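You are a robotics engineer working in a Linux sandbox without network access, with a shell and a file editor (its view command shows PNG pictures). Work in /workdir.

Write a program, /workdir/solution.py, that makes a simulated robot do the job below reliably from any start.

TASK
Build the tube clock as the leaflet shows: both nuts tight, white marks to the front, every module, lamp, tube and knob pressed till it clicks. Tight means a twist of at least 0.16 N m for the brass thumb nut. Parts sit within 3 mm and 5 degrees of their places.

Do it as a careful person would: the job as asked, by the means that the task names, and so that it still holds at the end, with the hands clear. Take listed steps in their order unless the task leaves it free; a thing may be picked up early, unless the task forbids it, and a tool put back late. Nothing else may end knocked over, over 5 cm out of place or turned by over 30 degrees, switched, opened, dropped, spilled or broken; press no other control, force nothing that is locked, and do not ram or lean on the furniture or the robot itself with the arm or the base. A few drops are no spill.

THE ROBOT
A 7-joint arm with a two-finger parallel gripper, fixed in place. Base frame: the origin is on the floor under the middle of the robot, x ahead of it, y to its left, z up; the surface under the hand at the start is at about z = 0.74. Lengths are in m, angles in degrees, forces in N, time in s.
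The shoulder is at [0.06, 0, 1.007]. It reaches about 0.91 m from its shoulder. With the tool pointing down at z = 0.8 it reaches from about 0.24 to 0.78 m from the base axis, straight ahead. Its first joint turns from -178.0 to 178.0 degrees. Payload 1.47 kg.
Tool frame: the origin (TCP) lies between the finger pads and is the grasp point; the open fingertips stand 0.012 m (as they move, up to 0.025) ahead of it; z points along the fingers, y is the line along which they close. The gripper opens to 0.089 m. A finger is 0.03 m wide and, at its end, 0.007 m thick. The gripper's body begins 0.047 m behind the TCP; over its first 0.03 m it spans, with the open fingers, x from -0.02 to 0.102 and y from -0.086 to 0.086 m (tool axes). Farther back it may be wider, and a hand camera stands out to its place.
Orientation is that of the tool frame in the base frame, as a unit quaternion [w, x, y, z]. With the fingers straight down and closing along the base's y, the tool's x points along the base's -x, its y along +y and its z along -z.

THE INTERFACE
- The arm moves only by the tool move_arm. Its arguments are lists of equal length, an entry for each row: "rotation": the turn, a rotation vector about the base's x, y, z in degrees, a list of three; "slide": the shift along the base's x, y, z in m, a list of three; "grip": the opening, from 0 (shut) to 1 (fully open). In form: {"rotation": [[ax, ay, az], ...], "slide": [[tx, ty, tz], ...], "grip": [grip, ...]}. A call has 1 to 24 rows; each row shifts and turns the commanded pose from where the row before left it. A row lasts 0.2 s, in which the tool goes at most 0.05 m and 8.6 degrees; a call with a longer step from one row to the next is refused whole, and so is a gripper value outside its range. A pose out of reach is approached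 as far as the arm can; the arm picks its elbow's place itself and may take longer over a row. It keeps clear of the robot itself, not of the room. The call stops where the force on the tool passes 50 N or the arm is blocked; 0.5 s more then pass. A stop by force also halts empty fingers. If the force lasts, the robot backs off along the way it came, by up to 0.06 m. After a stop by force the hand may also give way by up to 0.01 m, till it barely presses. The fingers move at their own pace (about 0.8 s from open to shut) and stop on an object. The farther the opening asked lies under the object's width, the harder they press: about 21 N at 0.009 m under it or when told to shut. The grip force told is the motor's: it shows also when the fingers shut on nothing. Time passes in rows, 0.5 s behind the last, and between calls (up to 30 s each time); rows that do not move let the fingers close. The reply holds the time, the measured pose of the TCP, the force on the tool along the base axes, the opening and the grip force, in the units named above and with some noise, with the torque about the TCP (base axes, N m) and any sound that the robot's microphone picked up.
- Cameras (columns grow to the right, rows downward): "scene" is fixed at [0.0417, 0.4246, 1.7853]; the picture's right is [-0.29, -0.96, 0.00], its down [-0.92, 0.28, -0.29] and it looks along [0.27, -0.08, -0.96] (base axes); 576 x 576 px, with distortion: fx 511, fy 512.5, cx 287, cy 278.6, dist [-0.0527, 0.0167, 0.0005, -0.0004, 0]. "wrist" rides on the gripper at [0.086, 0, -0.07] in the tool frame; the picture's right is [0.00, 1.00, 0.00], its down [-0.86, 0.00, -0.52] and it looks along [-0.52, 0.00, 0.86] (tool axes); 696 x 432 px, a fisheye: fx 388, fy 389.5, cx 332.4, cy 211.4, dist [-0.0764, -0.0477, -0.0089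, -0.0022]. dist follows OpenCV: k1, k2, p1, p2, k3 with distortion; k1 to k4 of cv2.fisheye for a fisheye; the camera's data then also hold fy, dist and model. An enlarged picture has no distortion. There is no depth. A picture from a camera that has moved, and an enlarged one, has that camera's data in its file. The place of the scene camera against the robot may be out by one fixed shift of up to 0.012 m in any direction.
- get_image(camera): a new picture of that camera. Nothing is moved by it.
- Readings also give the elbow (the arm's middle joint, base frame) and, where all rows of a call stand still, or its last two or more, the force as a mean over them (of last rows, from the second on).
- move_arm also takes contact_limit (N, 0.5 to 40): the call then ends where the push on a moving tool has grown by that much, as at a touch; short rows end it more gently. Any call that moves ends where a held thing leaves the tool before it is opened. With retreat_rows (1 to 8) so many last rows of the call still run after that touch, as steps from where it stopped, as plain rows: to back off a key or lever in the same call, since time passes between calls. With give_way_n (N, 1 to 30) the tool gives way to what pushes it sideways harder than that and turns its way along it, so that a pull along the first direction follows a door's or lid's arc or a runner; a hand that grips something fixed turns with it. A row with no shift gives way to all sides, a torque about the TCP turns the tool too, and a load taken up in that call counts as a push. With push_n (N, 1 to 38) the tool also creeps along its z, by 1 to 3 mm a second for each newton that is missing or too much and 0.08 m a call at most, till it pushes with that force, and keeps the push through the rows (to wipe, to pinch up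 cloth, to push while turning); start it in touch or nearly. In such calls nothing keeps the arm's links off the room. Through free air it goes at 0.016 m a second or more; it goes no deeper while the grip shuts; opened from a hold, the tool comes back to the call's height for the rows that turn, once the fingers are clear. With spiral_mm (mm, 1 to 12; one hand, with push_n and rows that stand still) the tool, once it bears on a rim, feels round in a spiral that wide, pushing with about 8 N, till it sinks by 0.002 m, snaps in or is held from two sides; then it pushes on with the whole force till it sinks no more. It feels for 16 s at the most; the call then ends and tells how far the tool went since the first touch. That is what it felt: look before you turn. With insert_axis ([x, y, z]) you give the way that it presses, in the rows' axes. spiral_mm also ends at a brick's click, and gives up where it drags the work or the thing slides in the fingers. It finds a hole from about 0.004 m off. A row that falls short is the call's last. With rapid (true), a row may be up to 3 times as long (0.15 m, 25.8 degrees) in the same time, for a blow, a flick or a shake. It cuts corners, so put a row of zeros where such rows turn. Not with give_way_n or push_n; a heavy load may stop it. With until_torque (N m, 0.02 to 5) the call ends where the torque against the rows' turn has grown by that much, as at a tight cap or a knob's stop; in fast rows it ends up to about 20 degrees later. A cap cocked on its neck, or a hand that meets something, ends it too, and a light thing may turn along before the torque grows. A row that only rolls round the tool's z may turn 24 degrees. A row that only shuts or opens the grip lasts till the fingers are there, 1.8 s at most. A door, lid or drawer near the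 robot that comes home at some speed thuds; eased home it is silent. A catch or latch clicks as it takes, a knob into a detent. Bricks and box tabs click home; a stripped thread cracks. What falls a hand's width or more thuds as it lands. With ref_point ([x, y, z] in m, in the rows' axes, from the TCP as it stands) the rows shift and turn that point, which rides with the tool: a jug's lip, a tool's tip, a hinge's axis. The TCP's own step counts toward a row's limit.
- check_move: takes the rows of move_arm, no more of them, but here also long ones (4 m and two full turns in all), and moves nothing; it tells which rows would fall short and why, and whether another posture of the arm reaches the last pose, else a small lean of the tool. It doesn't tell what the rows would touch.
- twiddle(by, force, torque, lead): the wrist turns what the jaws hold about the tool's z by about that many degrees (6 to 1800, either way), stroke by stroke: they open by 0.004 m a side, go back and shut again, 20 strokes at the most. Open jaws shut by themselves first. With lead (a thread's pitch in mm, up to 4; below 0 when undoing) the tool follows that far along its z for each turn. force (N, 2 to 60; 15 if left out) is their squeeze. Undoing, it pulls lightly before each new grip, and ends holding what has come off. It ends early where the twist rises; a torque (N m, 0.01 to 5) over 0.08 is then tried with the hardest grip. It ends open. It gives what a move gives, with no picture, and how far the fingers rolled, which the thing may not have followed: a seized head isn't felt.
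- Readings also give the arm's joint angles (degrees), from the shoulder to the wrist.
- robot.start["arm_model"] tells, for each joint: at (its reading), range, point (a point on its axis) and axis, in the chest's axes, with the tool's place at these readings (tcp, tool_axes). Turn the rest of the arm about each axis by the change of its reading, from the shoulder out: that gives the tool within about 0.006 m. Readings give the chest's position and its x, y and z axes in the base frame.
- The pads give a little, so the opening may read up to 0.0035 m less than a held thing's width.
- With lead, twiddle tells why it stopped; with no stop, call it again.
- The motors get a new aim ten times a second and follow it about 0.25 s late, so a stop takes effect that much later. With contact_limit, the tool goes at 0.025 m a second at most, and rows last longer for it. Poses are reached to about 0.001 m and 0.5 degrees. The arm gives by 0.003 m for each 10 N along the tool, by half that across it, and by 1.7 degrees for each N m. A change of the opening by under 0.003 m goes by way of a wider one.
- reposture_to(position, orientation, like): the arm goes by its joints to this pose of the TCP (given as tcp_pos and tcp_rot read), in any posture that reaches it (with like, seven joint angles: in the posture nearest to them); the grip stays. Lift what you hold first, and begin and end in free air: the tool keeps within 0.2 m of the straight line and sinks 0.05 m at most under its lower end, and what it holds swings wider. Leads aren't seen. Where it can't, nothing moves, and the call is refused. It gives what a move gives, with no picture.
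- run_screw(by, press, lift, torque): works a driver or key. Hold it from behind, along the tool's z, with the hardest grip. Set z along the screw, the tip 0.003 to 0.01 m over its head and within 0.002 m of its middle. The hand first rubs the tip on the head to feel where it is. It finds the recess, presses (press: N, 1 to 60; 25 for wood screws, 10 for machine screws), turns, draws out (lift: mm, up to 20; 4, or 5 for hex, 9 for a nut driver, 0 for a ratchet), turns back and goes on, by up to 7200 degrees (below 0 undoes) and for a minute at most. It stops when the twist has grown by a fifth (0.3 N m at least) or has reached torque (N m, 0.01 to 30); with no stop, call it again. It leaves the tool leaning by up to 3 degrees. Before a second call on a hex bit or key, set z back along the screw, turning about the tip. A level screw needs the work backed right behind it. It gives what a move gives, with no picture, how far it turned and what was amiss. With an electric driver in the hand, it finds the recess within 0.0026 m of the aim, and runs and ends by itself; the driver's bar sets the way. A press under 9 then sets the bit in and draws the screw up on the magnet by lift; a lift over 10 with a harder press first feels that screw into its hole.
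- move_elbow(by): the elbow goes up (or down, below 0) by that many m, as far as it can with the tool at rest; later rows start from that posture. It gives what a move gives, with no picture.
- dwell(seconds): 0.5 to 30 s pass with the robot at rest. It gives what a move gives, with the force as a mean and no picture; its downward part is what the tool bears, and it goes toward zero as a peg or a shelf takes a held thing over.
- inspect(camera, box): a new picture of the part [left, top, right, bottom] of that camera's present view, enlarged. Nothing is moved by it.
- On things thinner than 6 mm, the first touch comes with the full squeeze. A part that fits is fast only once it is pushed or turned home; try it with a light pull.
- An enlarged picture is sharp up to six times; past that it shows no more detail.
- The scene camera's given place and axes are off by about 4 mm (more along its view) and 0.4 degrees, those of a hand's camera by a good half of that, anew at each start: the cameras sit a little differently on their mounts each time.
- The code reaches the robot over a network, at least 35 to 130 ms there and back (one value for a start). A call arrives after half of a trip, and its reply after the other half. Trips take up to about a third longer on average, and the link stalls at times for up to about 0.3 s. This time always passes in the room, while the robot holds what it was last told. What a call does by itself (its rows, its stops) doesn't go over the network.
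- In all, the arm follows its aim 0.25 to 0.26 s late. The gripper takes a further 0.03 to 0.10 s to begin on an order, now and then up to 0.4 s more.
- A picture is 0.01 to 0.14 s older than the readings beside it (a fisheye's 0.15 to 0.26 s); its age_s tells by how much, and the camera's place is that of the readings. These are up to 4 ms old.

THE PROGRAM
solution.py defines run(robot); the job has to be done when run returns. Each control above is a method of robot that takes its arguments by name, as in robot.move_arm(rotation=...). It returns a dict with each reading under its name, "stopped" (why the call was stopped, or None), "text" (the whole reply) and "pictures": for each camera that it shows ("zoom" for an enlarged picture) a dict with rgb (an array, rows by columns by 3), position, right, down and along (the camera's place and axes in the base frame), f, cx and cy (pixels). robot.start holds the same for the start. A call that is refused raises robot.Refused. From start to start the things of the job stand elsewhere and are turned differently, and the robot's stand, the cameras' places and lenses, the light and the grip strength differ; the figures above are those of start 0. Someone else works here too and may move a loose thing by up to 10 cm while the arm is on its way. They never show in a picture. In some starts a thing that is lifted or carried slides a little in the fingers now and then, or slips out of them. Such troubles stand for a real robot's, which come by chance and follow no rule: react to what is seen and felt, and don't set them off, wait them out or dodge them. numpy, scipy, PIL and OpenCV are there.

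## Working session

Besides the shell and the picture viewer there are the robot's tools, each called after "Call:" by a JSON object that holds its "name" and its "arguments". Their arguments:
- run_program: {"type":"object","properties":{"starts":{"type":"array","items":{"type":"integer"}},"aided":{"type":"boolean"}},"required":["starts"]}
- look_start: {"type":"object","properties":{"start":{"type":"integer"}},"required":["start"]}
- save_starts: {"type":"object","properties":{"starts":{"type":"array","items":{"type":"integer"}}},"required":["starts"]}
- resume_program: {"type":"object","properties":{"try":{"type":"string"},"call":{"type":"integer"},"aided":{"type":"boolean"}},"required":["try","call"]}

Start 0 reads:
clock: 0.0
tcp_pos: [0.1632, 0.4732, 1.0585]
tcp_rot: [0.0, 0.0, 1.0, 0.0]
wrist_force: [0.4, 0.0, 0.6]
ft_torque: [-0.02, -0.03, 0.0]
width: 0.0888
grip_force: 0.0
joint angles: [77.5, 0.9, 0.2, 100.9, 0.0, 78.2, -102.3]
elbow: [0.0703, 0.0569, 1.2987]
chest position: [-0.0, -0.0001, 1.007]
chest axes: [[1.0, 0.0002, 0.0], [-0.0002, 1.0, 0.0], [0.0, 0.0, 1.0]]
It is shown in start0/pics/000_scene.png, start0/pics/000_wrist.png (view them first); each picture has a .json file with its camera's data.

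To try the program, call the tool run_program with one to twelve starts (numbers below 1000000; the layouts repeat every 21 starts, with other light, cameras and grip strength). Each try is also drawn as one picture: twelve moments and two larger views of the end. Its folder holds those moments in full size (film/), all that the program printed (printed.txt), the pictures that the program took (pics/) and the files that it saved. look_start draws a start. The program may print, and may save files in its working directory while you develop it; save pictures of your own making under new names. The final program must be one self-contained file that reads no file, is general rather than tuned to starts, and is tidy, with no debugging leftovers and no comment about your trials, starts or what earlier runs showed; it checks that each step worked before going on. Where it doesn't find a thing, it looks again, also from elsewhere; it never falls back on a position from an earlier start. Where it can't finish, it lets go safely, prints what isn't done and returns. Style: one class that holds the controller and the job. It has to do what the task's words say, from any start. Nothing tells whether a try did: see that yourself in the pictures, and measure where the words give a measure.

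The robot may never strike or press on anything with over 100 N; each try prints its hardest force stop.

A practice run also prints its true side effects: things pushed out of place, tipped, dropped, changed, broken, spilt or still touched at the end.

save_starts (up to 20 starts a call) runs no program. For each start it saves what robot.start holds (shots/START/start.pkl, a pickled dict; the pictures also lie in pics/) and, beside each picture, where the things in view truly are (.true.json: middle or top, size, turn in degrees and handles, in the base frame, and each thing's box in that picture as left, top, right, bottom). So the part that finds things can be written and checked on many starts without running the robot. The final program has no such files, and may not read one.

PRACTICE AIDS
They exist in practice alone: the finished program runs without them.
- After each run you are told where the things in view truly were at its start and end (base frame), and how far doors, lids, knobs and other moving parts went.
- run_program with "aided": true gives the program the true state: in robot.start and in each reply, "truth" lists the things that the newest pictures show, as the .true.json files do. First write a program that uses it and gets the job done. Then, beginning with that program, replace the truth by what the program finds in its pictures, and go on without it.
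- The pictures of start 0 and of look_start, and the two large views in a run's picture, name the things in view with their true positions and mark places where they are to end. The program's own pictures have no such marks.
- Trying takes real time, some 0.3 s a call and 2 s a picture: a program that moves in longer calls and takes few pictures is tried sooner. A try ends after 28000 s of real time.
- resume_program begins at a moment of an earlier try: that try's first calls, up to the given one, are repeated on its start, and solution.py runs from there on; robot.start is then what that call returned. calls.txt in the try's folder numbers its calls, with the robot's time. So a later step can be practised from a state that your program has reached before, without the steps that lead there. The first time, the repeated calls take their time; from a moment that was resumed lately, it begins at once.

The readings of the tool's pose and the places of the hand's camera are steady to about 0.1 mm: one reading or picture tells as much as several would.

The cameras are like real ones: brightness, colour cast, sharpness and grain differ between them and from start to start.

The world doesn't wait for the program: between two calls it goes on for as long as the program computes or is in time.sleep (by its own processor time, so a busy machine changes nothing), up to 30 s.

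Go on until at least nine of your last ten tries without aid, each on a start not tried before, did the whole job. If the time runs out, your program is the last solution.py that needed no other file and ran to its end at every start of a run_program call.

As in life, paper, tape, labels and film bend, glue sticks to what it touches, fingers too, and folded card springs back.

```bash
cd /workdir; ls -laR . | head -50; cat start0/pics/*.json; nproc; free -g; python3 -c "import cv2, numpy, scipy; print(cv2.__version__, numpy.__version__, scipy.__version__)"
```

```text
.:
total 16
drwxr-xr-x  4 agent agent 4096 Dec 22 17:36 .
drwxr-xr-x 22 root  root  4096 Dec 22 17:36 ..
drwxr-xr-x  2 agent agent 4096 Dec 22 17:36 pics
drwxr-xr-x  3 agent agent 4096 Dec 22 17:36 start0

./pics:
total 8
drwxr-xr-x 2 agent agent 4096 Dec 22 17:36 .
drwxr-xr-x 4 agent agent 4096 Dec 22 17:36 ..

./start0:
total 12
drwxr-xr-x 3 agent agent 4096 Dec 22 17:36 .
drwxr-xr-x 4 agent agent 4096 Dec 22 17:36 ..
drwxr-xr-x 2 agent agent 4096 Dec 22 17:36 pics

./start0/pics:
total 944
drwxr-xr-x 2 agent agent   4096 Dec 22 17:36 .
drwxr-xr-x 3 agent agent   4096 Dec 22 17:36 ..
-rw-r--r-- 1 agent agent    275 Jan  1  1970 000_scene.json
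-rw-r--r-- 1 agent agent 491770 Jan  1  1970 000_scene.png
-rw-r--r-- 1 agent agent    274 Jan  1  1970 000_wrist.json
-rw-r--r-- 1 agent agent 452494 Jan  1  1970 000_wrist.png
{"position": [0.0417, 0.4246, 1.7853], "right": [-0.2906, -0.9568, 0.0], "down": [-0.9168, 0.2785, -0.2863], "along": [0.274, -0.0832, -0.9581], "f": 511.0, "cx": 287.0, "cy": 278.6, "fy": 512.5, "dist": [-0.0527, 0.0167, 0.0005, -0.0004, 0], "model": "radial", "age_s": 0.1}{"position": [0.0777, 0.4733, 1.1289], "right": [-0.0003, 1.0, -0.0004], "down": [0.856, 0.0005, 0.5171], "along": [0.5171, -0.0001, -0.856], "f": 388.0, "cx": 332.4, "cy": 211.4, "fy": 389.5, "dist": [-0.0764, -0.0477, -0.0089, -0.0022], "model": "fisheye", "age_s": 0.207}2
               total        used        free      shared  buff/cache   available
Mem:               3           0           3           0           0           3
Swap:              0           0           0
4.12.0 2.3.5 1.16.1
```

View /workdir/start0/pics/000_scene.png

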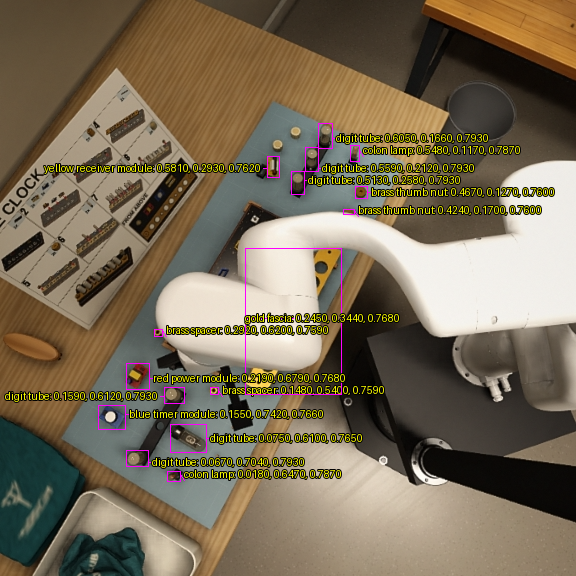

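View /workdir/start0/pics/000_wrist.png

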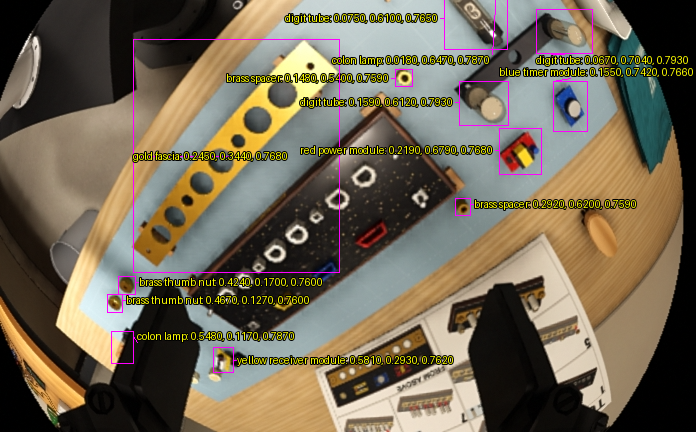

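Call:
{"name": "save_starts", "arguments": {"starts": [0,1,2,3,4,5,6,7,8,9]}}

```text
shots/0: start.pkl, pics/000_scene.true.json, pics/000_wrist.true.json
shots/1: start.pkl, pics/000_scene.true.json, pics/000_wrist.true.json
shots/2: start.pkl, pics/000_scene.true.json, pics/000_wrist.true.json
shots/3: start.pkl, pics/000_scene.true.json, pics/000_wrist.true.json
shots/4: start.pkl, pics/000_scene.true.json, pics/000_wrist.true.json
shots/5: start.pkl, pics/000_scene.true.json, pics/000_wrist.true.json
shots/6: start.pkl, pics/000_scene.true.json, pics/000_wrist.true.json
shots/7: start.pkl, pics/000_scene.true.json, pics/000_wrist.true.json
shots/8: start.pkl, pics/000_scene.true.json, pics/000_wrist.true.json
shots/9: start.pkl, pics/000_scene.true.json, pics/000_wrist.true.json
```

Call:
{"name": "look_start", "arguments": {"start": 1}}

```text
clock: 0.0
tcp_pos: [0.2046, -0.353, 1.0204]
tcp_rot: [0.0, 0.0, 1.0, 0.0]
wrist_force: [-0.7, -0.4, 0.0]
ft_torque: [-0.01, 0.02, -0.02]
width: 0.0889
grip_force: 0.1
joint angles: [-67.5, -18.7, -0.2, 127.0, -0.1, 71.7, 112.3]
elbow: [0.0411, 0.04, 1.3013]
chest position: [-0.0001, 0.0, 1.0069]
chest axes: [[1.0, 0.0, 0.0], [0.0, 1.0, 0.0], [0.0, 0.0, 1.0]]
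pictures: runs/002_start1/pics/000_scene.png, runs/002_start1/pics/000_wrist.png
```

```bash
cd /workdir; ls -R shots/0 runs | head -50; cat shots/0/pics/000_scene.true.json; echo; cat shots/0/pics/000_wrist.true.json; python3 -c "
import pickle
s=pickle.load(open('shots/0/start.pkl','rb'))
for k,v in s.items():
    if k!='pictures': print(k, v)
for k,v in s['pictures'].items():
    print(k, {a:(b if a!='rgb' else b.shape) for a,b in v.items()})
"
```

```text
runs:
002_start1

runs/002_start1:
pics

runs/002_start1/pics:
000_scene.json
000_scene.png
000_wrist.json
000_wrist.png

shots/0:
pics
start.pkl

shots/0/pics:
000_scene.json
000_scene.png
000_scene.true.json
000_wrist.json
000_wrist.png
000_wrist.true.json
{"time_s": 0.0, "things": [{"name": "brass spacer", "centre": [0.148, 0.54, 0.759], "size": [0.014, 0.013, 0.014], "yaw": 58.0, "tilt": 0, "foot_top_z": [0.752, 0.766], "box": [210, 387, 218, 394]}, {"name": "brass spacer", "centre": [0.292, 0.62, 0.759], "size": [0.014, 0.013, 0.014], "yaw": -37.0, "tilt": 0, "foot_top_z": [0.752, 0.766], "box": [154, 329, 162, 336]}, {"name": "gold fascia", "centre": [0.245, 0.344, 0.768], "size": [0.332, 0.044, 0.004], "yaw": -45.0, "tilt": 0, "foot_top_z": [0.766, 0.77], "box": [245, 248, 341, 394]}, {"name": "brass thumb nut", "centre": [0.424, 0.17, 0.76], "size": [0.024, 0.024, 0.016], "yaw": -45.0, "tilt": 0, "foot_top_z": [0.752, 0.768], "box": [343, 209, 354, 214]}, {"name": "brass thumb nut", "centre": [0.467, 0.127, 0.76], "size": [0.024, 0.024, 0.016], "yaw": -45.0, "tilt": 0, "foot_top_z": [0.752, 0.768], "box": [355, 186, 367, 198]}, {"name": "digit tube", "centre": [0.159, 0.612, 0.793], "size": [0.026, 0.026, 0.075], "yaw": -45.0, "tilt": 0, "foot_top_z": [0.756, 0.83], "box": [164, 387, 184, 403]}, {"name": "digit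 tube", "centre": [0.075, 0.61, 0.765], "size": [0.026, 0.026, 0.075], "yaw": 135.0, "tilt": 91, "foot_top_z": [0.749, 0.78], "box": [170, 424, 206, 452]}, {"name": "digit tube", "centre": [0.067, 0.704, 0.793], "size": [0.026, 0.026, 0.075], "yaw": -95.0, "tilt": 0, "foot_top_z": [0.756, 0.83], "box": [126, 450, 148, 466]}, {"name": "digit tube", "centre": [0.513, 0.258, 0.793], "size": [0.026, 0.026, 0.075], "yaw": -25.0, "tilt": 0, "foot_top_z": [0.756, 0.83], "box": [291, 171, 304, 194]}, {"name": "digit tube", "centre": [0.559, 0.212, 0.793], "size": [0.026, 0.026, 0.075], "yaw": -115.0, "tilt": 0, "foot_top_z": [0.756, 0.83], "box": [305, 147, 318, 171]}, {"name": "digit tube", "centre": [0.605, 0.166, 0.793], "size": [0.026, 0.026, 0.075], "yaw": -45.0, "tilt": 0, "foot_top_z": [0.756, 0.83], "box": [318, 123, 332, 148]}, {"name": "colon lamp", "centre": [0.018, 0.647, 0.787], "size": [0.013, 0.013, 0.062], "yaw": -45.0, "tilt": 0, "foot_top_z": [0.756, 0.817], "box": [167, 471, 180, 481]}, {"name": "colon lamp", "centre": [0.548, 0.117, 0.787], "size": [0.013, 0.013, 0.062], "yaw": -45.0, "tilt": 0, "foot_top_z": [0.756, 0.817], "box": [350, 144, 359, 161]}, {"name": "red power module", "centre": [0.219, 0.679, 0.768], "size": [0.044, 0.028, 0.023], "yaw": -45.0, "tilt": 0, "foot_top_z": [0.757, 0.78], "box": [126, 363, 149, 389]}, {"name": "blue timer module", "centre": [0.155, 0.742, 0.766], "size": [0.044, 0.028, 0.018], "yaw": 45.0, "tilt": 0, "foot_top_z": [0.757, 0.775], "box": [98, 405, 125, 429]}, {"name": "yellow receiver module", "centre": [0.581, 0.293, 0.762], "size": [0.044, 0.028, 0.021], "yaw": 163.0, "tilt": 32, "foot_top_z": [0.746, 0.778], "box": [267, 156, 279, 177]}]}
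{"time_s": 0.0, "things": [{"name": "brass spacer", "centre": [0.148, 0.54, 0.759], "size": [0.014, 0.013, 0.014], "yaw": 58.0, "tilt": 0, "foot_top_z": [0.752, 0.766], "box": [395, 69, 412, 86]}, {"name": "brass spacer", "centre": [0.292, 0.62, 0.759], "size": [0.014, 0.013, 0.014], "yaw": -37.0, "tilt": 0, "foot_top_z": [0.752, 0.766], "box": [455, 198, 470, 215]}, {"name": "gold fascia", "centre": [0.245, 0.344, 0.768], "size": [0.332, 0.044, 0.004], "yaw": -45.0, "tilt": 0, "foot_top_z": [0.766, 0.77], "box": [133, 39, 339, 272]}, {"name": "brass thumb nut", "centre": [0.424, 0.17, 0.76], "size": [0.024, 0.024, 0.016], "yaw": -45.0, "tilt": 0, "foot_top_z": [0.752, 0.768], "box": [118, 276, 135, 294]}, {"name": "brass thumb nut", "centre": [0.467, 0.127, 0.76], "size": [0.024, 0.024, 0.016], "yaw": -45.0, "tilt": 0, "foot_top_z": [0.752, 0.768], "box": [107, 294, 122, 312]}, {"name": "digit tube", "centre": [0.159, 0.612, 0.793], "size": [0.026, 0.026, 0.075], "yaw": -45.0, "tilt": 0, "foot_top_z": [0.756, 0.83], "box": [459, 81, 508, 125]}, {"name": "digit tube", "centre": [0.075, 0.61, 0.765], "size": [0.026, 0.026, 0.075], "yaw": 135.0, "tilt": 91, "foot_top_z": [0.749, 0.78], "box": [444, -18, 507, 49]}, {"name": "digit tube", "centre": [0.067, 0.704, 0.793], "size": [0.026, 0.026, 0.075], "yaw": -95.0, "tilt": 0, "foot_top_z": [0.756, 0.83], "box": [536, 9, 592, 53]}, {"name": "digit tube", "centre": [0.513, 0.258, 0.793], "size": [0.026, 0.026, 0.075], "yaw": -25.0, "tilt": 0, "foot_top_z": [0.756, 0.83]}, {"name": "digit tube", "centre": [0.559, 0.212, 0.793], "size": [0.026, 0.026, 0.075], "yaw": -115.0, "tilt": 0, "foot_top_z": [0.756, 0.83]}, {"name": "digit tube", "centre": [0.605, 0.166, 0.793], "size": [0.026, 0.026, 0.075], "yaw": -45.0, "tilt": 0, "foot_top_z":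 [0.756, 0.83]}, {"name": "colon lamp", "centre": [0.018, 0.647, 0.787], "size": [0.013, 0.013, 0.062], "yaw": -45.0, "tilt": 0, "foot_top_z": [0.756, 0.817], "box": [496, -41, 539, -10]}, {"name": "colon lamp", "centre": [0.548, 0.117, 0.787], "size": [0.013, 0.013, 0.062], "yaw": -45.0, "tilt": 0, "foot_top_z": [0.756, 0.817], "box": [111, 331, 133, 363]}, {"name": "red power module", "centre": [0.219, 0.679, 0.768], "size": [0.044, 0.028, 0.023], "yaw": -45.0, "tilt": 0, "foot_top_z": [0.757, 0.78], "box": [499, 128, 541, 174]}, {"name": "blue timer module", "centre": [0.155, 0.742, 0.766], "size": [0.044, 0.028, 0.018], "yaw": 45.0, "tilt": 0, "foot_top_z": [0.757, 0.775], "box": [553, 81, 587, 131]}, {"name": "yellow receiver module", "centre": [0.581, 0.293, 0.762], "size": [0.044, 0.028, 0.021], "yaw": 163.0, "tilt": 32, "foot_top_z": [0.746, 0.778], "box": [213, 347, 233, 372]}]}stopped None
text clock: 0.0
tcp_pos: [0.1632, 0.4732, 1.0585]
tcp_rot: [0.0, 0.0, 1.0, 0.0]
wrist_force: [0.4, 0.0, 0.6]
ft_torque: [-0.02, -0.03, 0.0]
width: 0.0888
grip_force: 0.0
joint angles: [77.5, 0.9, 0.2, 100.9, 0.0, 78.2, -102.3]
elbow: [0.0703, 0.0569, 1.2987]
chest position: [-0.0, -0.0001, 1.007]
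chest axes: [[1.0, 0.0002, 0.0], [-0.0002, 1.0, 0.0], [0.0, 0.0, 1.0]]
clock 0.0
tcp_pos [0.1632, 0.4732, 1.0585]
tcp_rot [0.0, 0.0, 1.0, 0.0]
wrist_force [0.4, 0.0, 0.6]
ft_torque [-0.02, -0.03, 0.0]
width 0.0888
grip_force 0.0
joint angles [77.5, 0.9, 0.2, 100.9, 0.0, 78.2, -102.3]
elbow [0.0703, 0.0569, 1.2987]
chest position [-0.0, -0.0001, 1.007]
chest axes [[1.0, 0.0002, 0.0], [-0.0002, 1.0, 0.0], [0.0, 0.0, 1.0]]
arm_model {'at': [77.54, 0.9, 0.16, 100.85, -0.01, 78.24, -102.31], 'range': [[-175.0, 175.0], [-116.0, 118.0], [-175.0, 175.0], [-3.0, 181.0], [-175.0, 175.0], [-95.0, 178.0], [-175.0, 175.0]], 'point': [[0.06, 0.0, 0.0], [0.06, 0.0, 0.0], [0.061, 0.0045, 0.293], [0.0722, 0.0558, 0.2921], [0.147, 0.3988, 0.2982], [0.147, 0.3988, 0.2982], [0.1632, 0.4731, 0.2012]], 'axis': [[0.0, 0.0, 1.0], [-0.9765, 0.2157, 0.0], [0.0034, 0.0154, 0.9999], [-0.977, 0.2131, 0.0], [0.2086, 0.9565, -0.2038], [-0.977, 0.213, -0.0001], [0.0001, 0.0, -1.0]], 'slides': [False, False, False, False, False, False, False], 'tcp': [0.1632, 0.4731, 0.0514], 'tool_axes': [[-1.0, -0.0001, -0.0001], [-0.0002, 1.0, 0.0], [0.0001, 0.0, -1.0]]}
scene {'position': array([0.0417, 0.4246, 1.7853]), 'right': array([-0.2906, -0.9568,  0.    ]), 'down': array([-0.9168,  0.2785, -0.2863]), 'along': array([ 0.274 , -0.0832, -0.9581]), 'f': 511.0, 'cx': 287.0, 'cy': 278.6, 'fy': 512.5, 'dist': array([-0.0527,  0.0167,  0.0005, -0.0004,  0.    ]), 'model': 'radial', 'age_s': 0.1, 'rgb': (576, 576, 3)}
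wrist {'position': array([0.0777, 0.4733, 1.1289]), 'right': array([-3.e-04,  1.e+00, -4.e-04]), 'down': array([8.560e-01, 5.000e-04, 5.171e-01]), 'along': array([ 5.171e-01, -1.000e-04, -8.560e-01]), 'f': 388.0, 'cx': 332.4, 'cy': 211.4, 'fy': 389.5, 'dist': array([-0.0764, -0.0477, -0.0089, -0.0022]), 'model': 'fisheye', 'age_s': 0.207, 'rgb': (432, 696, 3)}
```

View /workdir/runs/002_start1/pics/000_scene.png

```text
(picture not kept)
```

View /workdir/runs/002_start1/pics/000_wrist.png

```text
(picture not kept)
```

Call:
{"name": "save_starts", "arguments": {"starts": [10,11,12,13,14,15,16,17,18,19,20]}}

```text
shots/10: start.pkl, pics/000_scene.true.json, pics/000_wrist.true.json
shots/11: start.pkl, pics/000_scene.true.json, pics/000_wrist.true.json
shots/12: start.pkl, pics/000_scene.true.json, pics/000_wrist.true.json
shots/13: start.pkl, pics/000_scene.true.json, pics/000_wrist.true.json
shots/14: start.pkl, pics/000_scene.true.json, pics/000_wrist.true.json
shots/15: start.pkl, pics/000_scene.true.json, pics/000_wrist.true.json
shots/16: start.pkl, pics/000_scene.true.json, pics/000_wrist.true.json
shots/17: start.pkl, pics/000_scene.true.json, pics/000_wrist.true.json
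shots/18: start.pkl, pics/000_scene.true.json, pics/000_wrist.true.json
shots/19: start.pkl, pics/000_scene.true.json, pics/000_wrist.true.json
shots/20: start.pkl, pics/000_scene.true.json, pics/000_wrist.true.json
```

```bash
cd /workdir; mkdir -p tmp; cat > tmp/mont.py <<'E'
import pickle, numpy as np, cv2
for g,(a,b) in enumerate([(0,6),(6,12),(12,18),(18,21)]):
    ims=[]
    for i in range(a,b):
        s=pickle.load(open(f'shots/{i}/start.pkl','rb'))
        im=s['pictures']['scene']['rgb'][:,:,::-1].copy()
        cv2.putText(im,str(i),(5,25),0,0.9,(0,255,0),2)
        ims.append(im)
        print(i,s['tcp_pos'],s['joint angles'],s['pictures']['scene']['position'], s['pictures']['scene']['f'], s['pictures']['wrist']['f'],s['pictures']['wrist']['rgb'].shape, s['chest position'])
    while len(ims)<6: ims.append(ims[0]*0)
    cv2.imwrite(f'tmp/m{g}.png',np.vstack([np.hstack(ims[:3]),np.hstack(ims[3:])]))
E
python3 tmp/mont.py
```

```text
0 [0.1632, 0.4732, 1.0585] [77.5, 0.9, 0.2, 100.9, 0.0, 78.2, -102.3] [0.0417 0.4246 1.7853] 511.0 388.0 (432, 696, 3) [-0.0, -0.0001, 1.007]
1 [0.2046, -0.353, 1.0204] [-67.5, -18.7, -0.2, 127.0, -0.1, 71.7, 112.3] [0.4944 0.0327 1.8098] 444.5 388.0 (432, 696, 3) [-0.0001, 0.0, 1.0069]
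2 [0.0778, 0.4367, 1.068] [87.3, -8.2, 0.4, 109.3, 0.1, 78.9, -92.4] [0.0237 0.3899 1.8048] 501.3 388.0 (432, 696, 3) [0.0, 0.0002, 1.007]
3 [0.291, 0.4115, 1.1036] [60.3, -0.8, 0.4, 95.4, 0.0, 85.4, -119.4] [0.0417 0.2007 2.1519] 628.3 388.0 (432, 696, 3) [-0.0002, 0.0, 1.0068]
4 [0.3917, -0.0116, 1.0764] [81.4, -59.5, -47.0, 121.8, -40.3, 103.3, -138.2] [0.2214 0.1759 1.8224] 567.6 388.0 (432, 696, 3) [-0.0003, 0.0, 1.007]
5 [0.4003, 0.3533, 1.0892] [44.7, 2.6, 1.5, 93.9, -0.1, 83.5, -133.9] [0.2791 0.0381 2.1352] 726.1 388.0 (432, 696, 3) [-0.0002, 0.0001, 1.007]
6 [0.236, 0.4458, 1.0705] [66.7, 0.0, 1.7, 99.9, 0.0, 80.1, -111.6] [0.1384 0.2058 1.806 ] 499.3 388.0 (432, 696, 3) [0.0, -0.0002, 1.0071]
7 [0.3667, 0.3756, 1.0212] [50.0, 1.3, 0.8, 106.5, 0.0, 72.2, -129.2] [0.0807 0.1385 2.1261] 701.8 388.0 (432, 696, 3) [0.0001, -0.0001, 1.007]
8 [0.4444, 0.2119, 1.0268] [42.4, -7.8, -12.7, 115.4, -1.8, 72.2, -149.7] [ 0.418  -0.4799  1.371 ] 645.9 388.0 (432, 696, 3) [-0.0001, 0.0001, 1.0071]
9 [0.3506, 0.1311, 1.063] [63.8, -37.1, -28.4, 129.3, -16.8, 84.5, -138.0] [ 0.3945 -0.0042  1.7729] 483.7 388.0 (432, 696, 3) [0.0, -0.0, 1.007]
10 [0.1714, 0.4908, 1.0086] [77.0, 5.1, 0.2, 104.0, 0.0, 70.9, -102.8] [ 0.5832 -0.2132  1.5851] 710.8 388.0 (432, 696, 3) [-0.0, -0.0, 1.007]
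11 [0.4504, 0.0946, 1.0139] [90.6, -37.9, -60.7, 122.3, -32.9, 80.3, -137.8] [-0.2612  0.5947  1.6419] 571.3 388.0 (432, 696, 3) [0.0001, 0.0002, 1.007]
12 [0.3832, 0.1359, 1.0909] [72.7, -32.7, -36.1, 119.6, -18.6, 88.0, -138.2] [ 0.8069 -0.279   1.4641] 542.5 388.0 (432, 696, 3) [-0.0, 0.0001, 1.0072]
13 [0.1685, 0.4138, 1.0497] [74.7, -10.0, 0.6, 114.1, 0.1, 75.9, -104.8] [ 0.6139 -0.1953  1.5805] 530.7 388.0 (432, 696, 3) [-0.0, -0.0, 1.007]
14 [0.1129, 0.4839, 1.0881] [83.1, 1.8, 0.6, 95.0, 0.0, 83.2, -96.3] [-0.1483  0.3014  2.1101] 670.7 388.0 (432, 696, 3) [0.0, -0.0, 1.0068]
15 [0.2923, 0.334, 1.0583] [54.5, -14.1, 0.6, 116.6, 0.2, 77.4, -125.0] [ 0.5471 -0.2851  1.432 ] 550.8 388.0 (432, 696, 3) [0.0, 0.0001, 1.0071]
16 [0.3961, 0.2394, 1.058] [48.2, -13.3, -11.3, 115.7, -2.7, 77.3, -142.2] [-0.3986  0.5887  1.4205] 527.3 388.0 (432, 696, 3) [-0.0, 0.0001, 1.007]
17 [0.3846, 0.1354, 1.0904] [72.5, -32.5, -36.2, 119.4, -18.5, 87.8, -138.5] [ 0.2424 -0.1793  2.0725] 719.7 388.0 (432, 696, 3) [0.0, -0.0, 1.0069]
18 [0.363, -0.0421, 1.0861] [70.0, -59.2, -42.3, 124.0, -36.5, 103.9, -145.0] [0.2035 0.1043 1.7972] 472.2 388.0 (432, 696, 3) [-0.0001, -0.0001, 1.007]
19 [0.2891, 0.2743, 1.0264] [49.3, -23.6, 0.7, 130.1, 0.3, 73.4, -130.2] [ 0.6808 -0.098   1.6614] 571.9 388.0 (432, 696, 3) [0.0001, -0.0001, 1.0068]
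20 [0.3977, 0.2366, 1.0427] [46.5, -13.2, -10.3, 118.1, -2.4, 74.9, -142.9] [-0.4141  0.7909  1.4595] 580.6 388.0 (432, 696, 3) [0.0001, -0.0002, 1.0072]
```

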